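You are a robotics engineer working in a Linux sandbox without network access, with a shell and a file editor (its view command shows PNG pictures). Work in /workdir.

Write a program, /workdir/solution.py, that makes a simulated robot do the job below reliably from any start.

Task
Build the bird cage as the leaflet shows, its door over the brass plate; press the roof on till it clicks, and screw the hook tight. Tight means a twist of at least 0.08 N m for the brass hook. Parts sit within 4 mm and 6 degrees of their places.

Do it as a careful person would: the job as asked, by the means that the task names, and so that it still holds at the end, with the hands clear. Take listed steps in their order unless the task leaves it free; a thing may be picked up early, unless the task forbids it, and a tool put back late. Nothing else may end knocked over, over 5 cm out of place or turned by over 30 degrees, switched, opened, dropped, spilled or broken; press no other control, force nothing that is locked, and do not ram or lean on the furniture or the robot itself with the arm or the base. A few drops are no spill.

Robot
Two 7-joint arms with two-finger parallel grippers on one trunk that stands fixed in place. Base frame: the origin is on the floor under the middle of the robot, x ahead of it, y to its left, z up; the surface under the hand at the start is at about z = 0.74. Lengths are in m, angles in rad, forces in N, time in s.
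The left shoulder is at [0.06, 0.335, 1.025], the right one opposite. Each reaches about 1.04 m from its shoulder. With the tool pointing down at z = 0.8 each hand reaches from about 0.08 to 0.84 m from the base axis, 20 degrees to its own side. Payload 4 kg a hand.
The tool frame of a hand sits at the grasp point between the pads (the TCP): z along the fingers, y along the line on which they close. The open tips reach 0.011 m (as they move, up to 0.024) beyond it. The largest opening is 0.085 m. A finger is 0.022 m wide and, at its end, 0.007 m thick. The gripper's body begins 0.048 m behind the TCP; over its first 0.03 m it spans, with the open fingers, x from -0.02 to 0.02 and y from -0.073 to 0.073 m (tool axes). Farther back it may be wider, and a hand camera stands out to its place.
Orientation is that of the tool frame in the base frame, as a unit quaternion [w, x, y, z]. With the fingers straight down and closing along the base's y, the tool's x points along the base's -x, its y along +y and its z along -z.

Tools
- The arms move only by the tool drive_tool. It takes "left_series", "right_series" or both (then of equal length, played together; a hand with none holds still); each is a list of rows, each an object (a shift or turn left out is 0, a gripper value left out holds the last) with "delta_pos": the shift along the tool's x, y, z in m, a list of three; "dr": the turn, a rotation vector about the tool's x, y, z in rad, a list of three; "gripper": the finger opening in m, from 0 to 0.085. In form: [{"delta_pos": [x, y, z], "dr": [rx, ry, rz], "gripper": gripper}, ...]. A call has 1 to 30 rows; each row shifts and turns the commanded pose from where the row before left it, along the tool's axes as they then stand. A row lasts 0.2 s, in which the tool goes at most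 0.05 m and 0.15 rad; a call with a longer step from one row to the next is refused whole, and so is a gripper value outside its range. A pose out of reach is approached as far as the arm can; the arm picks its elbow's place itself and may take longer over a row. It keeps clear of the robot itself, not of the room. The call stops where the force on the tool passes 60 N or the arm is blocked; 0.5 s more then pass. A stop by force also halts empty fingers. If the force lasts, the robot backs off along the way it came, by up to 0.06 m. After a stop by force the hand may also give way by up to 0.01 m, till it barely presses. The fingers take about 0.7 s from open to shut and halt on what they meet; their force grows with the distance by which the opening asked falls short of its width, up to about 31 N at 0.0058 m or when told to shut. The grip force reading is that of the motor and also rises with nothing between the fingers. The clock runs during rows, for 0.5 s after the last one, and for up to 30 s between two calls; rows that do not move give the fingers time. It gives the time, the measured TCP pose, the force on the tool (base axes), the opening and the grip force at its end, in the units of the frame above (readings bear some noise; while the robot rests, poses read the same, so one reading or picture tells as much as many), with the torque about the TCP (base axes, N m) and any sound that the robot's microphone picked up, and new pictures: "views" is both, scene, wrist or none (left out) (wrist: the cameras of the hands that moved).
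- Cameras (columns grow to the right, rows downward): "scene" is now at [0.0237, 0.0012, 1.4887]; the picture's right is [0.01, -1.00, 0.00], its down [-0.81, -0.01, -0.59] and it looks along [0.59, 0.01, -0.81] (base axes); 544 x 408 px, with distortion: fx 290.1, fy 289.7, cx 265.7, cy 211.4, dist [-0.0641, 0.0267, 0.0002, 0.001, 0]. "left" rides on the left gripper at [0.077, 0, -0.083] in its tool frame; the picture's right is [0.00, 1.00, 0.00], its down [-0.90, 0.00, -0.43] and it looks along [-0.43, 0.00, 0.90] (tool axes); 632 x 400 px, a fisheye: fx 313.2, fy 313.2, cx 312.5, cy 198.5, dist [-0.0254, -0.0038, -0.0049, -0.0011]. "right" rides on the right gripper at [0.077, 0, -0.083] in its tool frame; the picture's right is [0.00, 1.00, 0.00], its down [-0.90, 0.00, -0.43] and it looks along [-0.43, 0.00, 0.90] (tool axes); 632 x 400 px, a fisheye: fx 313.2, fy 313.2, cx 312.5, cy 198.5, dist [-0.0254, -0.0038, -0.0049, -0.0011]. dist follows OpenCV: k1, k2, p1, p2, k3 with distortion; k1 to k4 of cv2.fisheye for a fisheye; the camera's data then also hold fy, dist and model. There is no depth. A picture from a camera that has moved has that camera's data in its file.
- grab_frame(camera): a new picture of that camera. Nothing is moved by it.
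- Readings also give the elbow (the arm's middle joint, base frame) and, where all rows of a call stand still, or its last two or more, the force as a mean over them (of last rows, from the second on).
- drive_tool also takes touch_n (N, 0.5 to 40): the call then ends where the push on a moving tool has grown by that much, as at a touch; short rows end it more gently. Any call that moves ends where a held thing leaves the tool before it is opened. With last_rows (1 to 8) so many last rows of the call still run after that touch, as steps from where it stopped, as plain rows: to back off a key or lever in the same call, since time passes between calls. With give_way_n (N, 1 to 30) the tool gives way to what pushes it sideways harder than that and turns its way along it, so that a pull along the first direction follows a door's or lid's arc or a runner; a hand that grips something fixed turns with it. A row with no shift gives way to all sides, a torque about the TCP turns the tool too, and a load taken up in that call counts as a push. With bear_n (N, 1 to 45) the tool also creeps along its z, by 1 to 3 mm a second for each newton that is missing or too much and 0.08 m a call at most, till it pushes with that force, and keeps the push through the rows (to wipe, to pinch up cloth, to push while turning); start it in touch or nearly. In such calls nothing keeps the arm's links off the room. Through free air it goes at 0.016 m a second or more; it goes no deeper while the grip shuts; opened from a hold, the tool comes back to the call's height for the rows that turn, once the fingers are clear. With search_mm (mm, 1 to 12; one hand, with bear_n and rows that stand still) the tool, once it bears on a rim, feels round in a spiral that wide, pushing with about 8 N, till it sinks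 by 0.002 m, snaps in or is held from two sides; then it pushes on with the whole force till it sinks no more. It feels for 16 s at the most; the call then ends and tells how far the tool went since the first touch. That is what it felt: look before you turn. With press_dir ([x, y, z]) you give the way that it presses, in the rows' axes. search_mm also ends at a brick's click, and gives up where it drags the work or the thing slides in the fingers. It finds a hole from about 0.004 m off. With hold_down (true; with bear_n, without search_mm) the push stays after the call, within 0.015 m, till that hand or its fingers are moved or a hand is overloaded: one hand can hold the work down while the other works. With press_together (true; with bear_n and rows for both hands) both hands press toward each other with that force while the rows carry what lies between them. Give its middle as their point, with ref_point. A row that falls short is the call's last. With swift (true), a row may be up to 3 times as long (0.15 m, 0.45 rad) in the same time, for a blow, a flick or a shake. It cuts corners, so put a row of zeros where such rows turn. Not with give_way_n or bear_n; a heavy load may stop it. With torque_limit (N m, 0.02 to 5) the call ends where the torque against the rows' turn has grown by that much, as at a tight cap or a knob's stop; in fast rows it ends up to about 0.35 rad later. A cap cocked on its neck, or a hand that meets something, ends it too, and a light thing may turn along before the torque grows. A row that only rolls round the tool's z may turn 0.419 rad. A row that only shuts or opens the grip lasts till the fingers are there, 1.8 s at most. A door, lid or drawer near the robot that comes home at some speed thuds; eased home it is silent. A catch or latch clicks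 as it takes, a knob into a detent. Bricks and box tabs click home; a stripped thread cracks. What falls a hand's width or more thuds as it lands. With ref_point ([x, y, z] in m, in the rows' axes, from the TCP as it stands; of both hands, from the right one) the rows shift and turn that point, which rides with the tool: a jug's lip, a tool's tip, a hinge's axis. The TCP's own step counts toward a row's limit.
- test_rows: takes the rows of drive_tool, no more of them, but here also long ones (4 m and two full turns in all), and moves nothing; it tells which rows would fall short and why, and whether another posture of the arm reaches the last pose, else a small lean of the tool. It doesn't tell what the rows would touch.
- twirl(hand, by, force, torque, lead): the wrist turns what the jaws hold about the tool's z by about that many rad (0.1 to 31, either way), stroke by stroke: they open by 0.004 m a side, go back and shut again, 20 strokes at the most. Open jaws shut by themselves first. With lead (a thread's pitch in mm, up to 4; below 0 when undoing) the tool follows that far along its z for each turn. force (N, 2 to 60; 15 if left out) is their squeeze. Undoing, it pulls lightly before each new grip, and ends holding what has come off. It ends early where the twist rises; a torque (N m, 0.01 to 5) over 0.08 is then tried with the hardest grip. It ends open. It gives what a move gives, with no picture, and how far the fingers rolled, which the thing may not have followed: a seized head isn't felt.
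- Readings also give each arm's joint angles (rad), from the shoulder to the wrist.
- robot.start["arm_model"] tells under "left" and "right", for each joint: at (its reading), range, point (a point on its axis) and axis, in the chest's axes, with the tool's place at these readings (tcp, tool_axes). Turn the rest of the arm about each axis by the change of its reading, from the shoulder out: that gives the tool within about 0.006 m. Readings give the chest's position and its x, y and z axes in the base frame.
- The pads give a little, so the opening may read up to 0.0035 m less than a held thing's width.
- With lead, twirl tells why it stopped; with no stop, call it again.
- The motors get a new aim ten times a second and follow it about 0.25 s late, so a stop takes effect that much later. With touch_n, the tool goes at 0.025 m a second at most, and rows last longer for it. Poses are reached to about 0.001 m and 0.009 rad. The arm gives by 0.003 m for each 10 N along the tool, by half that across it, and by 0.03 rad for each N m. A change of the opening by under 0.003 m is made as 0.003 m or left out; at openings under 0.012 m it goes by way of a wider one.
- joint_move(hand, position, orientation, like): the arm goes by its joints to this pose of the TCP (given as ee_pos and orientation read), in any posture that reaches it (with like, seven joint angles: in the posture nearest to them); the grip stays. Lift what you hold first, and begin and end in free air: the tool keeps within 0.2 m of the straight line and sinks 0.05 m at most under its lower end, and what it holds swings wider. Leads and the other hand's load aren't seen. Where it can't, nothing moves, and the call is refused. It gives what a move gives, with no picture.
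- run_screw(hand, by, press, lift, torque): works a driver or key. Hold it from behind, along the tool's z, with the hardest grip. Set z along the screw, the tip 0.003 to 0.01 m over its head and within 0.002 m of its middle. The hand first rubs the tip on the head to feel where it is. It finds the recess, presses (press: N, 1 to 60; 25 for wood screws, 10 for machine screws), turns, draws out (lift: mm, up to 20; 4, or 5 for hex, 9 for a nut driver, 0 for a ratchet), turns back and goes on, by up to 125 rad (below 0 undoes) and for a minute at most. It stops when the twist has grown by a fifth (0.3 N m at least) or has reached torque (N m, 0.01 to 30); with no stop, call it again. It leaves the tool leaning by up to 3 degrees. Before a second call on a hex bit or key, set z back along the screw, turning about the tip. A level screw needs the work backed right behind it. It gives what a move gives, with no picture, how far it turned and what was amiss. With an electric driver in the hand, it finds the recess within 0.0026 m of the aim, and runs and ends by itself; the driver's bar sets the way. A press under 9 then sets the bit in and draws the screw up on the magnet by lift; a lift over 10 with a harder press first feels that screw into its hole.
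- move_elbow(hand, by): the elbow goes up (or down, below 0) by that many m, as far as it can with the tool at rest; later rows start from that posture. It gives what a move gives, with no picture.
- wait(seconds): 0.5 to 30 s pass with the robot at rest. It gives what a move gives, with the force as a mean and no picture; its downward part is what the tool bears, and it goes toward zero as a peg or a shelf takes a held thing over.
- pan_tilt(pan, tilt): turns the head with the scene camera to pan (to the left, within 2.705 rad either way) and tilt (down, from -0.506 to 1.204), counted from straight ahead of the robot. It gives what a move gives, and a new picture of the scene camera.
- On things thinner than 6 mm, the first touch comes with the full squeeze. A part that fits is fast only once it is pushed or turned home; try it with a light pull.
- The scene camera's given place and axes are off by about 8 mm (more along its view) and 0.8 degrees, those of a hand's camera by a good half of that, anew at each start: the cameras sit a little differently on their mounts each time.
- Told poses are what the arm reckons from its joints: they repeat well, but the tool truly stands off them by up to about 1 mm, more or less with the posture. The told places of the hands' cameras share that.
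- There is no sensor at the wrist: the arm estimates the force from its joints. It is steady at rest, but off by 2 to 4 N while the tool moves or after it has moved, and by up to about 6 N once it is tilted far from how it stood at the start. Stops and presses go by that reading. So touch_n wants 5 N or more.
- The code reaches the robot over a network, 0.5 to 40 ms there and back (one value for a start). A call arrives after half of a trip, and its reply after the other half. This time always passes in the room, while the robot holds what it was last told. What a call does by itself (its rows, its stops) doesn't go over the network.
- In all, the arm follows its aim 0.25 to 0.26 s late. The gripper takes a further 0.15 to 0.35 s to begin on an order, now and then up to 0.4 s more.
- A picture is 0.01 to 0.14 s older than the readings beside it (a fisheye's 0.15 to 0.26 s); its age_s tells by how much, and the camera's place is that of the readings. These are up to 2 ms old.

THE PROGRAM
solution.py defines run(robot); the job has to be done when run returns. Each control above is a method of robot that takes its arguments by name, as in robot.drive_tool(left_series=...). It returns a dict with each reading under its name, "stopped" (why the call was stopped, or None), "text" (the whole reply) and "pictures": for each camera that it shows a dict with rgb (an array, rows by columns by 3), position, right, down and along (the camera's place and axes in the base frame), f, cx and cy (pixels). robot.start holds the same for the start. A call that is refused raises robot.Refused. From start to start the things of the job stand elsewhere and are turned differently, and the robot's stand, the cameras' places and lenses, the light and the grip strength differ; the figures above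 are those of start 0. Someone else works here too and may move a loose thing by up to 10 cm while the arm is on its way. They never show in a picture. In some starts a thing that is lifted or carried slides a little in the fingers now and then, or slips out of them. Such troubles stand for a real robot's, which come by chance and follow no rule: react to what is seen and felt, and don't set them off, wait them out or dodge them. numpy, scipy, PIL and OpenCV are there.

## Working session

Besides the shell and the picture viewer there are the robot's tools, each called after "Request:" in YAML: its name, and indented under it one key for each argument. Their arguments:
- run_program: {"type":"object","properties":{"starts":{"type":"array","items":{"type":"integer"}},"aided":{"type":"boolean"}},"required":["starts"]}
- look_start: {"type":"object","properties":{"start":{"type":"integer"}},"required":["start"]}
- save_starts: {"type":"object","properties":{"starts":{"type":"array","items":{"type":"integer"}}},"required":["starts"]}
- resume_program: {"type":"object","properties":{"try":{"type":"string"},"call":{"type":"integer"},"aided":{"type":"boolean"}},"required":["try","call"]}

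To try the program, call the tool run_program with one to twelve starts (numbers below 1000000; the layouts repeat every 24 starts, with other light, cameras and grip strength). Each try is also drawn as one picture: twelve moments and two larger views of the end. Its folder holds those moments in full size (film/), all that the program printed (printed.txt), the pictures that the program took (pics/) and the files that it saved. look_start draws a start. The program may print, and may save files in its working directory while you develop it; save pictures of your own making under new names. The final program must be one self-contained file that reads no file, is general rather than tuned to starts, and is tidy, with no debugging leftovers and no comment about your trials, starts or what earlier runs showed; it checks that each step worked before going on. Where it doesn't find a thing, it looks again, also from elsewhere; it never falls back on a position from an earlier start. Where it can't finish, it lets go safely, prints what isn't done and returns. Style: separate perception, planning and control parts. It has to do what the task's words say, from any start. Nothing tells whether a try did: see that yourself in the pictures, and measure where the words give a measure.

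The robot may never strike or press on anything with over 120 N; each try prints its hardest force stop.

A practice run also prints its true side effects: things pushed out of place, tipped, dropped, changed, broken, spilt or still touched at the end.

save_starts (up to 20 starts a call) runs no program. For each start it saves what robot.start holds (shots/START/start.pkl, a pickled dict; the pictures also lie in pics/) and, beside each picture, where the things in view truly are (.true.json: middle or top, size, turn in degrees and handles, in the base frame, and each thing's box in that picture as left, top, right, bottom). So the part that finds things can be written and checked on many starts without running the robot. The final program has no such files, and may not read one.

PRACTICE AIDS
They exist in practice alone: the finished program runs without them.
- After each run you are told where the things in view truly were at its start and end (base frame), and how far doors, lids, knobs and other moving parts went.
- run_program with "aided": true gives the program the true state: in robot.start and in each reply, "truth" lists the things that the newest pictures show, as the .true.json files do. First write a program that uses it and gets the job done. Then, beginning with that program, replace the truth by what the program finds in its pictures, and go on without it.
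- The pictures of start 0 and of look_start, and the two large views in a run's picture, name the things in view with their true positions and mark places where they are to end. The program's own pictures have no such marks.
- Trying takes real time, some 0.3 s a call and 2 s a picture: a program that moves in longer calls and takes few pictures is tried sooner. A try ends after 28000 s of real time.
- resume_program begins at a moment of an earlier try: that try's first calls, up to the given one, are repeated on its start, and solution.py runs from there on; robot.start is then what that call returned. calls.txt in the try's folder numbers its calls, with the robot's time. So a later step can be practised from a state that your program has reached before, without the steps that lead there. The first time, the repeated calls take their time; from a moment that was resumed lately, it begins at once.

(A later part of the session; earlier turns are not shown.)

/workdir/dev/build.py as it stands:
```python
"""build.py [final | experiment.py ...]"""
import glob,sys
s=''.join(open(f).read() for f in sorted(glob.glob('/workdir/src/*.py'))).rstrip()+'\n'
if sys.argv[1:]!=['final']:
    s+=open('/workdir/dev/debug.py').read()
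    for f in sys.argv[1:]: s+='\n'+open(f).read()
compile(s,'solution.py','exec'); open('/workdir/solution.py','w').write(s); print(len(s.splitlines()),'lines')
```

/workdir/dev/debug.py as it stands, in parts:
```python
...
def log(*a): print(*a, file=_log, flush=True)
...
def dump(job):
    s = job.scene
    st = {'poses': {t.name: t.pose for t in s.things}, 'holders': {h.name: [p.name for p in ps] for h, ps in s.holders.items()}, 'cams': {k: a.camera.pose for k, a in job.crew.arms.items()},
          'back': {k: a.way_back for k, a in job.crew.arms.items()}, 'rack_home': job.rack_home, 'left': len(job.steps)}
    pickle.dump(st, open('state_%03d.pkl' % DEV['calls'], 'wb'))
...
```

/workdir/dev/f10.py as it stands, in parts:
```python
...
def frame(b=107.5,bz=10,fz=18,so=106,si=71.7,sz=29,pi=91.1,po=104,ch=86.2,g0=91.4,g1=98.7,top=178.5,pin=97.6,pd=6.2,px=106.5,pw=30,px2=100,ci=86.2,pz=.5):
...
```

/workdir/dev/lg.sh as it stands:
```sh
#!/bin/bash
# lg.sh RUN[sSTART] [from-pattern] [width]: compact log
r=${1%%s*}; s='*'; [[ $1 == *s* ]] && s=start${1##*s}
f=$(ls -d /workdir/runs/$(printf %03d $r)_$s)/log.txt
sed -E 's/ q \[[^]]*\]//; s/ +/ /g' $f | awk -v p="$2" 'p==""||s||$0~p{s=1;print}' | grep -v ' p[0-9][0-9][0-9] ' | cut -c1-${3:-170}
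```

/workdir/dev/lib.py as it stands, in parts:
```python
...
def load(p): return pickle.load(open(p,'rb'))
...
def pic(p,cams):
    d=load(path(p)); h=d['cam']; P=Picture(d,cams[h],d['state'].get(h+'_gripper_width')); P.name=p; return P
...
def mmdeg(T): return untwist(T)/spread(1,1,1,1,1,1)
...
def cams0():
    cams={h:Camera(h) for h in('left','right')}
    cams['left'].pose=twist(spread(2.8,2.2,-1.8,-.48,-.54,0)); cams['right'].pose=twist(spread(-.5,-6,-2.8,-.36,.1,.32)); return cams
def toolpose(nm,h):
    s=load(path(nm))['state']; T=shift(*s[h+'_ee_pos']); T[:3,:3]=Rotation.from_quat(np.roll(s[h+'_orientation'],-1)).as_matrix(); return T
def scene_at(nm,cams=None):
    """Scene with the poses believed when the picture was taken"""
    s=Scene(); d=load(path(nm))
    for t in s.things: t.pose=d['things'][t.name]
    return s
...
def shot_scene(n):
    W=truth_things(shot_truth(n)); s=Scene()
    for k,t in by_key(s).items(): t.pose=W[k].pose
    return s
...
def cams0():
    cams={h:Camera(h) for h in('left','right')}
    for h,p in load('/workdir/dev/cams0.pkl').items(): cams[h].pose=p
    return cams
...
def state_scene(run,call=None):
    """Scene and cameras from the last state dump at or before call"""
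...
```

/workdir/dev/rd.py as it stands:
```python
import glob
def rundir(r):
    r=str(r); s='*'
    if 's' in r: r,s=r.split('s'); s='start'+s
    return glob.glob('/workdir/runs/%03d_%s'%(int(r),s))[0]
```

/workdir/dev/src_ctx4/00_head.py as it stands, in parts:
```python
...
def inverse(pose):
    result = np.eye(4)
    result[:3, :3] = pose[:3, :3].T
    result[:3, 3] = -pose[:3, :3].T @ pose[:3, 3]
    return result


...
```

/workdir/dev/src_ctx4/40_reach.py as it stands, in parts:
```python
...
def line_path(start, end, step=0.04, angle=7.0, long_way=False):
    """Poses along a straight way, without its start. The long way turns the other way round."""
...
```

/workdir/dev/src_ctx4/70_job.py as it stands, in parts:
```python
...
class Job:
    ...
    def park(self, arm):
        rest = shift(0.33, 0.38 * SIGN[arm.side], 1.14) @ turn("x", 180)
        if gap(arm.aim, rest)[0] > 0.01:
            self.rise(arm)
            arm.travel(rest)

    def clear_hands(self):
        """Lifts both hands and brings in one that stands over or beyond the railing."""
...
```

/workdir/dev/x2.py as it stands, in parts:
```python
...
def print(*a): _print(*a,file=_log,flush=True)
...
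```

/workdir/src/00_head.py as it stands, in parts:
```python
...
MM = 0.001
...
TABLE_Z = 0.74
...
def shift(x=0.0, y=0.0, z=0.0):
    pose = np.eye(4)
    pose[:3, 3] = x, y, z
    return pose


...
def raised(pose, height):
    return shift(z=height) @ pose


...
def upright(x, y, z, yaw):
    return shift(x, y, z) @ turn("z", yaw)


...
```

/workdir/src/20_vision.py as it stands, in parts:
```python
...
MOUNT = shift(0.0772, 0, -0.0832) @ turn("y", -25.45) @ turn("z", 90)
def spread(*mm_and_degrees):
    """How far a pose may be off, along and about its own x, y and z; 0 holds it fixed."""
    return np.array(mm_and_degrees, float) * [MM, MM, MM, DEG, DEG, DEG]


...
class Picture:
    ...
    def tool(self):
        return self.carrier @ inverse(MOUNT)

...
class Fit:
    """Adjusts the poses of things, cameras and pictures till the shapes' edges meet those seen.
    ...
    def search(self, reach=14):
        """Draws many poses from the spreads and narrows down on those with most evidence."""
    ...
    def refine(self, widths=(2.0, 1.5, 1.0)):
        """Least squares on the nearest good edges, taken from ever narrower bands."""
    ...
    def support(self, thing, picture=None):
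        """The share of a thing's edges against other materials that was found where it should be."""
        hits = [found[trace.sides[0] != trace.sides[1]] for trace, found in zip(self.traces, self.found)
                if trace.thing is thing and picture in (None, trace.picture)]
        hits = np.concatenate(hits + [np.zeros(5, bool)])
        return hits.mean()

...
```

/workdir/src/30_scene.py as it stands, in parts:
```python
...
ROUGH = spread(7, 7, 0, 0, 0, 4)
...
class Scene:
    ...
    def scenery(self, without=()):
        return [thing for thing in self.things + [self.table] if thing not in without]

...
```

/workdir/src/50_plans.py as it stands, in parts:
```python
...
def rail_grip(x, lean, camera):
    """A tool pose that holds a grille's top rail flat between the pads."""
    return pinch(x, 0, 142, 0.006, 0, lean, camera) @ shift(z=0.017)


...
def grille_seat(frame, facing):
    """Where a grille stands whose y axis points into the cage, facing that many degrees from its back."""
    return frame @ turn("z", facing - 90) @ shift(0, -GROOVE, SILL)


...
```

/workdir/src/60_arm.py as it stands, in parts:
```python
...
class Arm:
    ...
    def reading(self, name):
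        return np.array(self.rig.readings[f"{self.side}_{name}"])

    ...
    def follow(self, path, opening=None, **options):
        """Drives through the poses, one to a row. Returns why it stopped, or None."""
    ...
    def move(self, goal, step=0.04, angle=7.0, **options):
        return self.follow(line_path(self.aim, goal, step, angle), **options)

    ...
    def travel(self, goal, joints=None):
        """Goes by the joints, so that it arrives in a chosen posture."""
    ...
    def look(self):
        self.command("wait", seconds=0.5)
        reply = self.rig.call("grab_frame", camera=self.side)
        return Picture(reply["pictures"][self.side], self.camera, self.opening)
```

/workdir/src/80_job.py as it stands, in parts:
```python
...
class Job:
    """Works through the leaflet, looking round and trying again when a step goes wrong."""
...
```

```bash
cd /workdir; dev/lg.sh 30s4 '== insert second side' 200 | grep -E 'BRING|LOWERED|drive|^==' | head -60
```

```text
== insert second side grille 
 BRING [-0.53 -0.63 12.42 -0.3 0.11 0.15]
 #243 l drive 6 {'touch_n': 9} [0.609, 0.0747, 1.0704] F [-1.4, -0.2, -0.8] [-0.21, -0.03, 0.41] w 0.0059 ey 0.24 t 511.2
 BRING [ 0.35 0.41 -0.51 0.21 0.03 -0.33]
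 #248 l drive 4 {'touch_n': 9} [0.6099, 0.0749, 1.0713] F [-3.3, -0.9, -1.1] [-0.28, -0.51, 0.44] w 0.0059 ey 0.23 t 516.0
 BRING [-0.32 -1.1 0.46 -0.31 -0.01 0.03]
 #253 l drive 3 {'touch_n': 9} [0.6092, 0.0737, 1.0704] F [-2.9, -1.0, -2.2] [-0.26, -0.39, 0.37] w 0.0059 ey 0.24 t 520.6
 BRING [ 0.23 0.83 -0.43 0.12 -0.01 0.05]
 #258 l drive 4 {'touch_n': 9} [0.6089, 0.0749, 1.0709] F [-2.6, -0.4, -2.8] [-0.21, -0.48, 0.15] w 0.0059 ey 0.24 t 525.5
 #259 l drive 8 {'touch_n': 6} [0.6099, 0.0749, 1.0674] F [-2.4, 0.7, -1.2] [-0.46, -0.33, 0.42] w 0.0059 ey 0.24 t 527.4
 LOWERED False [ -0.18 -0.47 148.76 0.12 -0.12 0.05]
 #260 l drive 2 [0.6096, 0.075, 1.0741] F [-1.1, 1.5, -2.7] [-0.37, -0.48, 0.05] w 0.0059 ey 0.24 t 528.3
 BRING [ 0.09 0.13 3.06 0.24 -0.09 0.18]
 #265 l drive 3 {'touch_n': 9} [0.6091, 0.0736, 1.0711] F [-1.6, 1.0, -3.1] [-0.23, -0.22, 0.11] w 0.0059 ey 0.24 t 533.0
 BRING [ 0.62 -0.28 0.2 -0.46 -0.13 -0.44]
 #270 l drive 3 {'touch_n': 9} [0.6093, 0.0749, 1.0708] F [-2.2, 1.5, -4.4] [-0.38, -0.59, 0.13] w 0.0059 ey 0.24 t 537.6
 #275 l drive 8 {'touch_n': 6} [0.6096, 0.0748, 1.0674] F [-1.7, 1.1, -1.9] [-0.5, -0.39, 0.27] w 0.0059 ey 0.24 t 542.9
 LOWERED False [ 0.47 -0.09 148.61 0.05 -0.25 0.11]
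 #276 l drive 2 [0.6095, 0.0751, 1.0738] F [-1.9, 2.8, -3.2] [-0.73, -0.55, 0.0] w 0.0059 ey 0.24 t 543.8
 BRING [ 0.17 -0.94 2.64 0.15 -0.12 0.1 ]
 #281 l drive 3 {'touch_n': 9} [0.6098, 0.0739, 1.071] F [-2.3, 2.2, -1.9] [-0.63, -0.24, 0.12] w 0.0059 ey 0.24 t 548.5
 #286 l drive 9 {'touch_n': 6} [0.6097, 0.0736, 1.0677] F [-2.0, 2.3, -0.5] [-0.58, -0.12, 0.1] w 0.0059 ey 0.24 t 554.0
 LOWERED False [ -0.31 1.27 148.9 0.23 -0. 0.07]
 #287 l drive 2 [0.6088, 0.0738, 1.0736] F [-1.0, 1.3, -2.3] [-0.31, -0.34, 0.12] w 0.0059 ey 0.24 t 554.9
 BRING [0.33 1.77 2.59 0.12 0.08 0.16]
 #292 l drive 3 {'touch_n': 9} [0.6099, 0.0753, 1.0714] F [-1.6, 1.1, -0.7] [-0.29, -0.15, 0.25] w 0.0059 ey 0.24 t 559.6
 BRING [-0.63 0.61 0.58 0.21 0.07 0.17]
 #297 l drive 3 {'touch_n': 9} [0.6091, 0.0751, 1.0708] F [-3.9, 0.4, -2.8] [-0.26, -0.71, 0.22] w 0.0059 ey 0.24 t 564.1
 BRING [ 0.14 -1.04 -0.23 -0.37 0.11 -0.49]
 #302 l drive 4 {'touch_n': 9} [0.61, 0.0754, 1.0715] F [-3.4, 0.4, -2.9] [-0.13, -0.71, 0.26] w 0.0059 ey 0.24 t 569.0
 BRING [-0.81 0.17 0.39 0.19 0.07 0.1 ]
 #307 l drive 3 {'touch_n': 9} [0.6091, 0.0751, 1.0711] F [-3.3, 0.7, -2.4] [-0.42, -0.66, 0.19] w 0.0059 ey 0.24 t 573.6
 #308 l drive 8 {'touch_n': 6} [0.6095, 0.075, 1.0668] F [-2.6, 0.4, -1.4] [-0.41, -0.49, 0.25] w 0.0059 ey 0.23 t 575.4
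 LOWERED False [ 1.28 -0.71 147.93 -0.03 -0.54 0.16]
 #309 l drive 2 [0.6091, 0.0751, 1.0747] F [-1.9, 1.3, -4.1] [-0.47, -0.53, 0.05] w 0.0059 ey 0.24 t 576.3
 BRING [ 0.15 -0.26 3.72 0.13 -0.36 0.17]
 #314 l drive 3 {'touch_n': 9} [0.6079, 0.0743, 1.0711] F [-3.3, 0.8, -2.9] [-0.41, -0.51, 0.41] w 0.0059 ey 0.24 t 581.0
 BRING [-0.5 0.08 0.02 -0.04 0.19 0.17]
 #319 l drive 4 {'touch_n': 9} [0.6082, 0.0744, 1.0708] F [-2.2, 1.2, -2.0] [-0.43, -0.4, 0.09] w 0.0059 ey 0.24 t 585.9
 BRING [-0.48 -0.11 -0.27 -0.08 0.18 -0.39]
 #324 l drive 4 {'touch_n': 9} [0.6081, 0.0745, 1.0711] F [-2.0, 3.0, -0.9] [-0.75, -0.3, 0.06] w 0.0059 ey 0.24 t 590.8
 BRING [ 0.88 -0.14 0.09 -0.03 -0.35 0.1 ]
 #329 l drive 3 {'touch_n': 9} [0.6083, 0.0746, 1.0713] F [-2.0, 0.3, -3.0] [-0.31, -0.44, 0.25] w 0.0059 ey 0.24 t 595.6
 #330 l drive 9 {'touch_n': 6} [0.6087, 0.0747, 1.0667] F [-1.7, -0.1, -3.5] [-0.31, -0.83, 0.31] w 0.0059 ey 0.24 t 597.8
 LOWERED False [ 0.05 -0.05 147.84 0.08 0.12 0.07]
 #331 l drive 2 [0.6083, 0.0749, 1.0746] F [-2.2, -0.7, -3.0] [-0.28, -0.43, 0.22] w 0.0059 ey 0.24 t 598.8
 BRING [ 2.87 -0.16 3.38 0.09 -0.46 0.26]
 #336 l drive 3 {'touch_n': 9} [0.6102, 0.0745, 1.0707] F [-2.6, 0.0, -3.4] [-0.3, -0.56, 0.31] w 0.0059 ey 0.24 t 603.5
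 #341 l drive 9 {'touch_n': 6} [0.6096, 0.0741, 1.0673] F [-2.9, 1.0, -4.2] [-0.41, -0.76, 0.34] w 0.0059 ey 0.24 t 609.2
 LOWERED False [ -0.58 0.11 148.92 -0.15 0.14 -0.2 ]
 #342 l drive 2 [0.6094, 0.0739, 1.0734] F [-2.3, 0.7, -5.0] [-0.39, -0.65, 0.12] w 0.0059 ey 0.24 t 610.3
== put_back second side grille 
 #343 l drive 2 [0.61, 0.0747, 1.0924] F [-1.3, -0.3, -2.9] [-0.18, -0.5, 0.22] w 0.0059 ey 0.24 t 611.3
 #344 l drive 15 [0.6725, 0.2966, 1.0929] F [-1.4, 1.8, -1.5] [-0.6, -0.18, -0.01] w 0.0059 ey 0.20 t 614.8
 #345 l drive 8 [0.6712, 0.297, 0.9563] F [-2.2, -0.7, -3.3] [-0.07, -0.34, -0.11] w 0.0059 ey 0.18 t 616.9
 #346 l drive 6 {'touch_n': 6} [0.6708, 0.2974, 0.9478] F [-1.7, 1.2, -2.8] [-0.37, -0.12, -0.07] w 0.0059 ey 0.18 t 618.7
 #347 l drive 8 {'touch_n': 10} [0.6702, 0.2977, 0.9116] F [-2.1, 3.3, -0.9] [-0.75, -0.31, -0.12] w 0.0059 ey 0.17 t 621.0
 #348 l drive 6 {'touch_n': 6} [0.6706, 0.2966, 0.9057] F [-2.6, 1.6, 2.3] [-0.79, -0.18, -0.07] w 0.0059 ey 0.17 t 622.7
 LOWERED True [ -55.95 -227.47 -12.69 -0.04 0.01 77.02]
 #349 l drive 1 [0.6705, 0.2966, 0.9056] F [-1.8, 2.5, -1.6] [-0.62, -0.32, -0.11] w 0.014 ey 0.17 t 624.3
```

```bash
cd /workdir; ls runs/030_start4 | grep -vE '^(p|f)[0-9]|state_' ; sed -n 243,250p runs/030_start4/calls.txt | cut -c1-400; grep -h '>>' runs/030_start*/log.txt | sed -E 's/[0-9.-]+/N/g' | sort | uniq -c | sort -rn | cut -c1-330 | head -30
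```

```text
calls.txt
film
film.png
log.txt
pics
printed.txt
solution.py
243 511.2 s drive_tool
244 512.2 s wait
245 512.3 s grab_frame
246 513.3 s wait
247 513.3 s grab_frame
248 516.0 s drive_tool
249 517.0 s wait
250 517.1 s grab_frame
     45       >> stopped in row N (left hand): the force on the tool changed by as much as was asked; the commanded pose now lies on the row's line, as far along as the tool got
      9       >> stopped in row N (right hand): the force on the tool changed by as much as was asked; the commanded pose now lies on the row's line, as far along as the tool got
      6       >> fingers rolled: N | strokes: N | stopped: the jaws are shut, and hold nothing
      6       >> fingers rolled: N | strokes: N
      4       >> fingers rolled: N | strokes: N | stopped: the twist at the wrist rose to the torque asked for
      3       >> the right tool went since the first touch: [N, N, N] | stopped in row N (right hand): it sank and bears again, or is held from two sides; the commanded pose is now the measured one
      3       >> heard: snap
      2       >> fingers rolled: N | strokes: N | stopped: it turns too hard, or the strokes slip, at about N N m
      1       >> the right tool went since the first touch: [N, N, N]
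```

```bash
cd /workdir; cat > dev/e13.py <<'E'
def run(robot):
    job = Job(robot); crew = job.crew; crew.clear_hands(); crew.park(); arm = crew.arms['left']
    grip = rail_grip(0, 35, -1); F = upright(0.615, -0.02, TABLE_Z, 0)
    foot = raised(grille_seat(F, -90), 0.20); T = foot @ grip
    arm.travel(T); arm.grip(0.006)
    def err(tag):
        e = mmdeg(inverse(arm.aim @ inverse(grip)) @ arm.pose @ inverse(grip)); p = (arm.pose - arm.aim)[:3, 3] / MM
        print(tag, np.round(e, 2), np.round(p, 2))
    err('travel')
    for name, step, opts, tail in (('touch1.5', 0.0015, {'touch_n': 6}, 0), ('plain1.5', 0.0015, {}, 0), ('plain4', 0.004, {}, 0), ('plain.5', 0.0005, {'touch_n': 6}, 0), ('tail', 0.0015, {}, 3)):
        for k in range(7):
            arm.move(raised(T, 0.004), 0.005)
            arm.follow(line_path(arm.aim, raised(T, -0.0035), step) + [raised(T, -0.0035)] * tail, **opts); err(name)
    for k in range(10):
        G = shift(0, (0.3 * k) * MM, 0) @ T
        arm.move(raised(G, 0.004), 0.005); arm.move(raised(G, -0.0035), 0.0015, touch_n=6); err('ramp')
    arm.move(raised(T, 0.03))
    for k in range(12):
        arm.move(raised(arm.aim, -0.0015), 0.002, touch_n=6); err('step')
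E
python3 dev/build.py dev/e13.py
```

```text
2046 lines
```

Request:
run_program:
  starts: [0]
  aided: true

```text
start 0: the program ran to its end; ended at 160 s after 107 calls; force stops 0; side effects: none; picture: runs/031_start0/film.png
truly, at the start (base frame, m): side grille middle [0.72, 0.22, 0.832], turned -92.0 degrees; side grille middle [0.775, 0.218, 0.832], turned -92.0 degrees; back grille middle [0.844, 0.216, 0.832], turned -92.0 degrees; front grille middle [0.659, 0.222, 0.832], turned -92.0 degrees; sliding door middle [0.466, -0.299, 0.794], turned -90.0 degrees; floor pan middle [0.557, 0.195, 0.751], turned -89.0 degrees; wooden perch middle [0.511, 0.378, 0.772], turned -86.0 degrees; seed cup middle [0.48, -0.171, 0.755], turned -105.0 degrees; seed cup middle [0.55, -0.269, 0.755], turned -101.0 degrees; cage roof middle [0.728, -0.295, 0.771], turned -78.0 degrees; brass hook middle [0.476, -0.369, 0.79], turned 0.0 degrees; door holder middle [0.475, -0.324, 0.761], turned -90.0 degrees; perch holder middle [0.511, 0.378, 0.757], turned -86.0 degrees; cage frame middle [0.615, -0.02, 0.834], turned -90.0 degrees
truly, at the end (base frame, m): side grille middle [0.72, 0.22, 0.832], turned -92.0 degrees; side grille middle [0.775, 0.218, 0.832], turned -92.0 degrees; back grille middle [0.844, 0.216, 0.832], turned -92.0 degrees; front grille middle [0.659, 0.222, 0.832], turned -92.0 degrees; sliding door middle [0.466, -0.299, 0.794], turned -90.0 degrees; floor pan middle [0.557, 0.195, 0.751], turned -89.0 degrees; wooden perch middle [0.511, 0.378, 0.772], turned -86.0 degrees; seed cup middle [0.48, -0.171, 0.755], turned -105.0 degrees; seed cup middle [0.55, -0.269, 0.755], turned -101.0 degrees; cage roof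 middle [0.728, -0.295, 0.771], turned -78.0 degrees; brass hook middle [0.476, -0.369, 0.79], turned 0.0 degrees; cage frame middle [0.615, -0.02, 0.834], turned -90.0 degrees; door holder middle [0.475, -0.324, 0.761], turned -90.0 degrees; grille holder middle [0.748, 0.219, 0.765], turned -92.0 degrees
.28  0.  ] [-0.37  0.2   0.09]
plain4 [-0.25 -0.3   0.01 -0.    0.17  0.  ] [-0.17  0.3  -0.01]
plain4 [-0.05 -0.3  -0.09 -0.    0.17  0.  ] [-0.37  0.3  -0.11]
plain4 [-0.15 -0.4   0.21 -0.    0.17  0.  ] [-0.27  0.4   0.19]
plain.5 [ 0.05 -0.2  -0.19 -0.    0.17  0.  ] [-0.47  0.2  -0.21]
plain.5 [-0.15 -0.5  -0.49 -0.    0.17  0.  ] [-0.27  0.5  -0.51]
plain.5 [-0.35 -0.   -0.49 -0.    0.17  0.  ] [-0.07  0.   -0.51]
plain.5 [-0.25 -0.4   0.01 -0.    0.17  0.  ] [-0.17  0.4  -0.01]
plain.5 [-0.05 -0.3   0.41 -0.    0.17  0.  ] [-0.37  0.3   0.39]
plain.5 [-0.35 -0.    0.11 -0.    0.17  0.  ] [-0.07  0.    0.09]
plain.5 [-0.25 -0.3   0.51 -0.    0.17  0.  ] [-0.17  0.3   0.49]
tail [-0.15 -0.2  -0.49 -0.    0.17  0.  ] [-0.27  0.2  -0.51]
tail [ 0.23 -0.2   0.2  -0.    0.06  0.  ] [-0.37  0.2   0.19]
tail [-0.05 -0.1   0.21 -0.    0.17  0.  ] [-0.37  0.1   0.19]
tail [-0.05 -0.1   0.31 -0.    0.17  0.  ] [-0.37  0.1   0.29]
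tail [-0.15 -0.1   0.21 -0.    0.17  0.  ] [-0.27  0.1   0.19]
tail [-0.25 -0.   -0.19 -0.    0.17  0.  ] [-0.17  0.   -0.21]
tail [ 0.33  0.1   0.1  -0.    0.06  0.  ] [-0.47 -0.1   0.09]
ramp [ 0.15  0.1  -0.09 -0.    0.17  0.  ] [-0.57 -0.1  -0.11]
ramp [-0.25 -0.3  -0.09 -0.    0.17  0.  ] [-0.17  0.3  -0.11]
ramp [ 0.03  0.   -0.5  -0.    0.06  0.  ] [-0.17 -0.   -0.51]
ramp [ 0.33  0.   -0.6  -0.    0.06  0.  ] [-0.47 -0.   -0.61]
ramp [ 0.23  0.3  -0.8  -0.    0.06  0.  ] [-0.37 -0.3  -0.81]
ramp [-0.25  0.2  -0.19 -0.    0.17  0.  ] [-0.17 -0.2  -0.21]
ramp [-0.35  0.4   0.11 -0.    0.17  0.  ] [-0.07 -0.4   0.09]
ramp [-0.25 -0.5  -0.09 -0.    0.17  0.  ] [-0.17  0.5  -0.11]
ramp [-0.05  0.1   0.31 -0.    0.17  0.  ] [-0.37 -0.1   0.29]
ramp [ 0.05  0.5   0.11 -0.    0.17  0.  ] [-0.47 -0.5   0.09]
step [-0.45 -0.2   0.27 -0.    0.17  0.  ] [0.02 0.2  0.25]
step [-0.6  -0.2   0.07 -0.    0.17  0.  ] [0.17 0.2  0.05]
step [-0.17 -0.1   0.16 -0.    0.06  0.  ] [0.02 0.1  0.15]
step [-0.98 -0.1   0.37 -0.    0.28  0.  ] [0.27 0.1  0.35]
step [-0.17 -0.2   0.05 -0.    0.02  0.  ] [0.12 0.2  0.05]
step [-0.52  0.    0.25 -0.    0.02  0.  ] [ 0.46 -0.    0.25]
step [-0.64  0.   -0.04 -0.    0.17  0.  ] [ 0.21 -0.   -0.05]
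step [-0.79  0.3   0.16 -0.    0.17  0.  ] [ 0.36 -0.3   0.15]
step [-1.04 -0.1  -0.24 -0.    0.17  0.  ] [ 0.61  0.1  -0.25]
step [ 0.21  0.1   0.16 -0.    0.17  0.  ] [-0.64 -0.1   0.15]
step [-0.44  0.48 -0.54  0.03  0.17  0.11] [ 0.01 -0.4  -0.55]
step [-0.09  0.38  0.36  0.03  0.17  0.11] [-0.34 -0.3   0.35]
```

```bash
cd /workdir; cat > dev/t1.py <<'E'
exec(open('/workdir/dev/lib.py').read())
import re
run='30s6'; L=open(rundir(run)+'/log.txt').read()
names=re.findall(r'(p\d+) left insert second side',L)[:20]
st,cams=state_scene(run,200); s=scene_at(f'{run}/{names[0]}'); F=s.frame.pose
for nm in names:
    P=pic(f'{run}/{nm}',cams); s=scene_at(f'{run}/{nm}'); s.frame.pose=F
    f=Fit([P],[s.frame],s.scenery(),{s.frame:spread(2,2,0,0,0,0)}).refine()
    print(nm,(P.tool[:3,3]*1000).round(2),(toolpose(f'{run}/{nm}','left')[:3,3]*1000),mmdeg(inverse(F)@s.frame.pose)[:2],'%.2f'%f.support(s.frame))
E
python3 dev/t1.py
```

```text
p052 [ 611.21   73.91 1082.05] [ 611.2   74.8 1082.4] [-0.58  0.71] 0.70
p054 [ 610.63   74.13 1070.48] [ 610.7   74.8 1071.1] [-0.13  0.43] 0.69
p056 [ 610.43   74.33 1071.48] [ 610.4   75.  1072.1] [-0.15  0.27] 0.63
p058 [ 610.67   74.78 1070.38] [ 610.8   75.7 1070.7] [-0.09  0.08] 0.62
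p060 [ 610.82   74.24 1074.03] [ 611.    74.8 1074.6] [-0.3   0.54] 0.73
p062 [ 611.03   75.52 1071.8 ] [ 611.3   75.9 1072.3] [-0.34  0.37] 0.76
p064 [ 611.02   74.52 1070.38] [ 610.9   75.2 1071.1] [-0.21  0.43] 0.70
p066 [ 610.93   74.66 1071.32] [ 611.1   74.9 1071.7] [-0.35  0.63] 0.71
p068 [ 610.46   74.49 1074.22] [ 610.8   75.2 1074.9] [-0.25  0.29] 0.76
p070 [ 610.72   73.49 1070.77] [ 611.1   74.2 1071.2] [-0.2  -0.32] 0.62
p072 [ 611.05   74.14 1071.62] [ 611.2   74.8 1072.1] [-0.16 -0.17] 0.63
p074 [ 610.64   73.44 1070.78] [ 611.    73.8 1071.2] [-0.2  -0.38] 0.58
p076 [ 610.32   73.62 1073.83] [ 610.5   74.3 1074.3] [-0.4   0.38] 0.64
p078 [ 610.85   75.03 1070.42] [ 610.9   75.4 1071.1] [-0.48  0.54] 0.64
p080 [ 610.62   75.25 1070.91] [ 610.6   75.7 1071.5] [-0.38  0.42] 0.69
p082 [ 610.55   75.18 1070.76] [ 610.8   75.8 1071.3] [-0.75  0.41] 0.72
p084 [ 611.21   74.91 1073.56] [ 611.3   75.7 1073.9] [-0.16 -0.26] 0.66
p086 [ 609.93   74.69 1070.91] [ 610.1   75.2 1071.4] [-0.35  0.41] 0.82
p088 [ 610.     75.35 1073.72] [ 610.    76.3 1074.1] [-0.37  0.12] 0.77
p090 [ 612.32   74.05 1071.72] [ 612.4   74.8 1072.2] [-0.24 -0.07] 0.65
```

```bash
cd /workdir; cat > dev/e13.py <<'E'
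def run(robot):
    job = Job(robot); crew = job.crew; crew.clear_hands(); crew.park(); arm = crew.arms['left']
    grip = rail_grip(0, 35, -1); F = upright(0.615, -0.02, TABLE_Z, 0)
    foot = raised(grille_seat(F, -90), 0.10); T = foot @ grip
    arm.travel(raised(T, 0.02)); arm.grip(0.006); out = []
    for k in range(16):
        if k % 4 != 3:
            arm.move(raised(T, 0.007), 0.005); arm.move(T, 0.0015, touch_n=6)
        before = arm.pose; P = arm.look(); out.append((arm.aim, before, arm.pose, arm.reading('joint angles')))
    pickle.dump(out, open('aims.pkl', 'wb'))
E
python3 dev/build.py dev/e13.py
```

```text
2037 lines
```

Request:
run_program:
  starts: [0]

```text
start 0: the program ran to its end; ended at 66 s after 60 calls; force stops 0; side effects: none; picture: runs/032_start0/film.png
truly, at the start (base frame, m): side grille middle [0.72, 0.22, 0.832], turned -92.0 degrees; side grille middle [0.775, 0.218, 0.832], turned -92.0 degrees; back grille middle [0.844, 0.216, 0.832], turned -92.0 degrees; front grille middle [0.659, 0.222, 0.832], turned -92.0 degrees; sliding door middle [0.466, -0.299, 0.794], turned -90.0 degrees; floor pan middle [0.557, 0.195, 0.751], turned -89.0 degrees; wooden perch middle [0.511, 0.378, 0.772], turned -86.0 degrees; seed cup middle [0.48, -0.171, 0.755], turned -105.0 degrees; seed cup middle [0.55, -0.269, 0.755], turned -101.0 degrees; cage roof middle [0.728, -0.295, 0.771], turned -78.0 degrees; brass hook middle [0.476, -0.369, 0.79], turned 0.0 degrees; door holder middle [0.475, -0.324, 0.761], turned -90.0 degrees; perch holder middle [0.511, 0.378, 0.757], turned -86.0 degrees; cage frame middle [0.615, -0.02, 0.834], turned -90.0 degrees
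truly, at the end (base frame, m): side grille middle [0.72, 0.22, 0.832], turned -92.0 degrees; side grille middle [0.775, 0.218, 0.832], turned -92.0 degrees; back grille middle [0.844, 0.216, 0.832], turned -92.0 degrees; front grille middle [0.659, 0.222, 0.832], turned -92.0 degrees; sliding door middle [0.466, -0.299, 0.794], turned -90.0 degrees; floor pan middle [0.557, 0.195, 0.751], turned -89.0 degrees; wooden perch middle [0.511, 0.378, 0.772], turned -86.0 degrees; seed cup middle [0.48, -0.171, 0.755], turned -105.0 degrees; seed cup middle [0.55, -0.269, 0.755], turned -101.0 degrees; cage roof middle [0.728, -0.295, 0.771], turned -78.0 degrees; brass hook middle [0.476, -0.369, 0.79], turned 0.0 degrees; cage frame middle [0.615, -0.02, 0.834], turned -90.0 degrees; grille holder middle [0.748, 0.219, 0.765], turned -92.0 degrees; perch holder middle [0.511, 0.378, 0.757], turned -86.0 degrees; door holder middle [0.475, -0.324, 0.761], turned -90.0 degrees; cage leaflet middle [0.993, -0.059, 0.873], turned -88.0 degrees
```

```bash
cd /workdir; cat > dev/t1.py <<'E'
exec(open('/workdir/dev/lib.py').read())
cams=cams0(); out=load(rundir('32')+'/aims.pkl'); s=shot_scene(0); F=s.frame.pose
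P0=pic('32/p000',cams); Fit([P0],[s.frame],s.scenery(),{s.frame:ROUGH}).search().refine(); F=s.frame.pose
R=[]
for k,(aim,b,pose,q) in enumerate(out):
    P=pic('32/p%03d'%k,cams); told=P.told@inverse(MOUNT); P.told=aim@MOUNT; s.frame.pose=F
    f=Fit([P],[s.frame],s.scenery(),{s.frame:spread(2,2,0,0,0,0)}).refine()
    r=np.r_[-(s.frame.pose-F)[:2,3]*1000,(b-aim)[:2,3]*1000,(pose-aim)[:2,3]*1000,(told-aim)[:2,3]*1000,mmdeg(pose@inverse(aim))[3:],mmdeg(told@inverse(aim))[3:]]; R.append(r)
    print(k,r,q)
R=np.array(R); print(R.std(0)); print(np.corrcoef(R[:,1:8:2].T)); print(P.data['position'],P.data['right'])
E
python3 dev/t1.py
```

```text
0 [ 0.12  0.75  0.36  0.3   0.36  0.3  -0.55  0.3   0.07 -0.06  0.14  0.07  0.    0.18] [ 0.59  0.42 -0.    1.61  0.56  0.67 -0.96]
1 [-0.09  0.64  0.26  0.    0.26  0.   -0.75  0.2   0.07 -0.06  0.14  0.07  0.    0.18] [ 0.59  0.41 -0.    1.61  0.56  0.67 -0.96]
2 [-0.05  0.79  0.26  0.1   0.26  0.1  -0.74  0.29  0.07 -0.17  0.14  0.07 -0.01  0.18] [ 0.6   0.41 -0.    1.61  0.56  0.67 -0.96]
3 [-0.06  0.82  0.26  0.1   0.26  0.1  -0.75  0.3   0.07 -0.17  0.14  0.07  0.    0.18] [ 0.6   0.41 -0.    1.61  0.56  0.67 -0.96]
4 [-0.05  0.81  0.26  0.2   0.26  0.3  -0.75  0.4   0.07 -0.17  0.14  0.07  0.    0.18] [ 0.6   0.41 -0.    1.61  0.56  0.67 -0.96]
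5 [-0.07  1.03  0.26  0.5   0.26  0.5  -0.74  0.59  0.07 -0.17  0.14  0.07 -0.01  0.18] [ 0.6   0.41 -0.    1.61  0.55  0.67 -0.96]
6 [ 0.04  0.71  0.26  0.    0.26  0.   -0.56  0.2   0.07 -0.17  0.14  0.08  0.    0.18] [ 0.6   0.42  0.    1.61  0.55  0.67 -0.96]
7 [ 0.05  0.63  0.26  0.    0.26  0.   -0.55  0.2   0.07 -0.17  0.14  0.07  0.    0.18] [ 0.6   0.42  0.    1.61  0.55  0.67 -0.96]
8 [-0.05  0.89  0.36  0.3   0.36  0.3  -0.58  0.5   0.07 -0.17  0.14  0.08  0.01  0.18] [ 0.6   0.41  0.    1.61  0.55  0.67 -0.96]
9 [ 0.01  0.86  0.26  0.1   0.26  0.2  -0.58  0.5   0.07 -0.17  0.14  0.08  0.01  0.18] [ 0.6   0.41  0.    1.61  0.55  0.67 -0.96]
10 [ 0.11  1.11  0.46  0.4   0.46  0.5  -0.53  0.38  0.07 -0.17  0.14  0.07 -0.01  0.18] [ 0.6   0.42  0.    1.61  0.55  0.67 -0.96]
11 [ 0.08  1.11  0.46  0.5   0.46  0.5  -0.54  0.38  0.07 -0.17  0.14  0.07 -0.    0.18] [ 0.6   0.42  0.    1.61  0.55  0.67 -0.96]
12 [-0.15  0.7   0.46 -0.1   0.46  0.   -0.73  0.08  0.07 -0.17  0.14  0.07 -0.01  0.18] [ 0.6   0.42  0.    1.61  0.55  0.67 -0.96]
13 [-0.06  0.72  0.16  0.1   0.16  0.1  -0.74  0.08  0.07 -0.17  0.14  0.07 -0.    0.18] [ 0.6   0.41  0.    1.61  0.55  0.67 -0.96]
14 [-0.15  0.64  0.26 -0.1   0.26  0.   -0.73  0.08  0.07 -0.17  0.14  0.07 -0.01  0.18] [ 0.6   0.42  0.    1.61  0.55  0.67 -0.96]
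15 [-0.12  0.63  0.26  0.    0.26  0.   -0.74  0.08  0.07 -0.17  0.14  0.07 -0.    0.18] [ 0.6   0.42  0.    1.61  0.55  0.67 -0.96]
[0.08 0.16 0.09 0.19 0.09 0.19 0.09 0.16 0.   0.04 0.   0.   0.01 0.  ]
[[1.   0.89 0.93 0.76]
 [0.89 1.   0.97 0.77]
 [0.93 0.97 1.   0.79]
 [0.76 0.77 0.79 1.  ]]
[0.63 0.08 1.13] [ 0. -1. -0.]
```

```bash
cd /workdir; cat > dev/t1.py <<'E'
exec(open('/workdir/dev/lib.py').read())
for run in ['28s0','30s2','30s3','30s4','30s5','30s6','30s7']:
    cams=cams0(); R={'left':[],'right':[]}
    for f in sorted(glob.glob(rundir(run)+'/p*.pkl'))[:60]:
        d=load(f); h=d['cam']; P=pic(f,cams); R[h].append(mmdeg(inverse(toolpose(f,h))@P.tool))
    for h in R: print(run,h,len(R[h]),np.mean(R[h],0),np.std(R[h],0))
E
python3 dev/t1.py
```

```text
28s0 left 36 [-0.8  -0.07  0.05 -0.01 -0.05  0.03] [0.39 0.52 0.24 0.04 0.04 0.05]
28s0 right 24 [-0.52  0.36 -0.57 -0.01 -0.05  0.03] [0.26 0.49 0.31 0.05 0.08 0.03]
30s2 left 36 [-0.65  0.24  0.12  0.1  -0.07 -0.04] [0.19 0.27 0.2  0.08 0.07 0.05]
30s2 right 24 [-0.46  0.15  0.47 -0.05 -0.02  0.02] [0.45 0.35 0.15 0.12 0.06 0.08]
30s3 left 36 [-0.24 -0.22  0.3   0.   -0.01 -0.  ] [0.43 0.43 0.21 0.05 0.04 0.05]
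30s3 right 24 [-0.25 -0.64 -0.22 -0.04 -0.03  0.01] [0.46 0.38 0.21 0.06 0.04 0.03]
30s4 left 37 [-0.48  0.23  0.22  0.04 -0.06  0.01] [0.25 0.24 0.18 0.05 0.05 0.05]
30s4 right 23 [-0.44 -0.01  0.62 -0.02  0.    0.03] [0.5  0.38 0.34 0.06 0.06 0.02]
30s5 left 38 [-0.74 -0.08  0.09  0.03 -0.03 -0.03] [0.34 0.37 0.27 0.05 0.05 0.05]
30s5 right 22 [-0.49  0.77 -0.15  0.   -0.    0.01] [0.35 0.58 0.33 0.05 0.06 0.04]
30s6 left 36 [-0.26  0.31  0.33 -0.   -0.   -0.04] [0.36 0.43 0.21 0.05 0.05 0.04]
30s6 right 24 [-0.26  0.5   0.77  0.02 -0.07 -0.03] [0.44 0.35 0.22 0.03 0.04 0.03]
30s7 left 36 [-0.35 -0.32  0.42 -0.   -0.08  0.  ] [0.45 0.36 0.24 0.05 0.04 0.06]
30s7 right 24 [-0.47 -1.01  0.05 -0.03 -0.06  0.03] [0.36 0.61 0.2  0.07 0.03 0.03]
```

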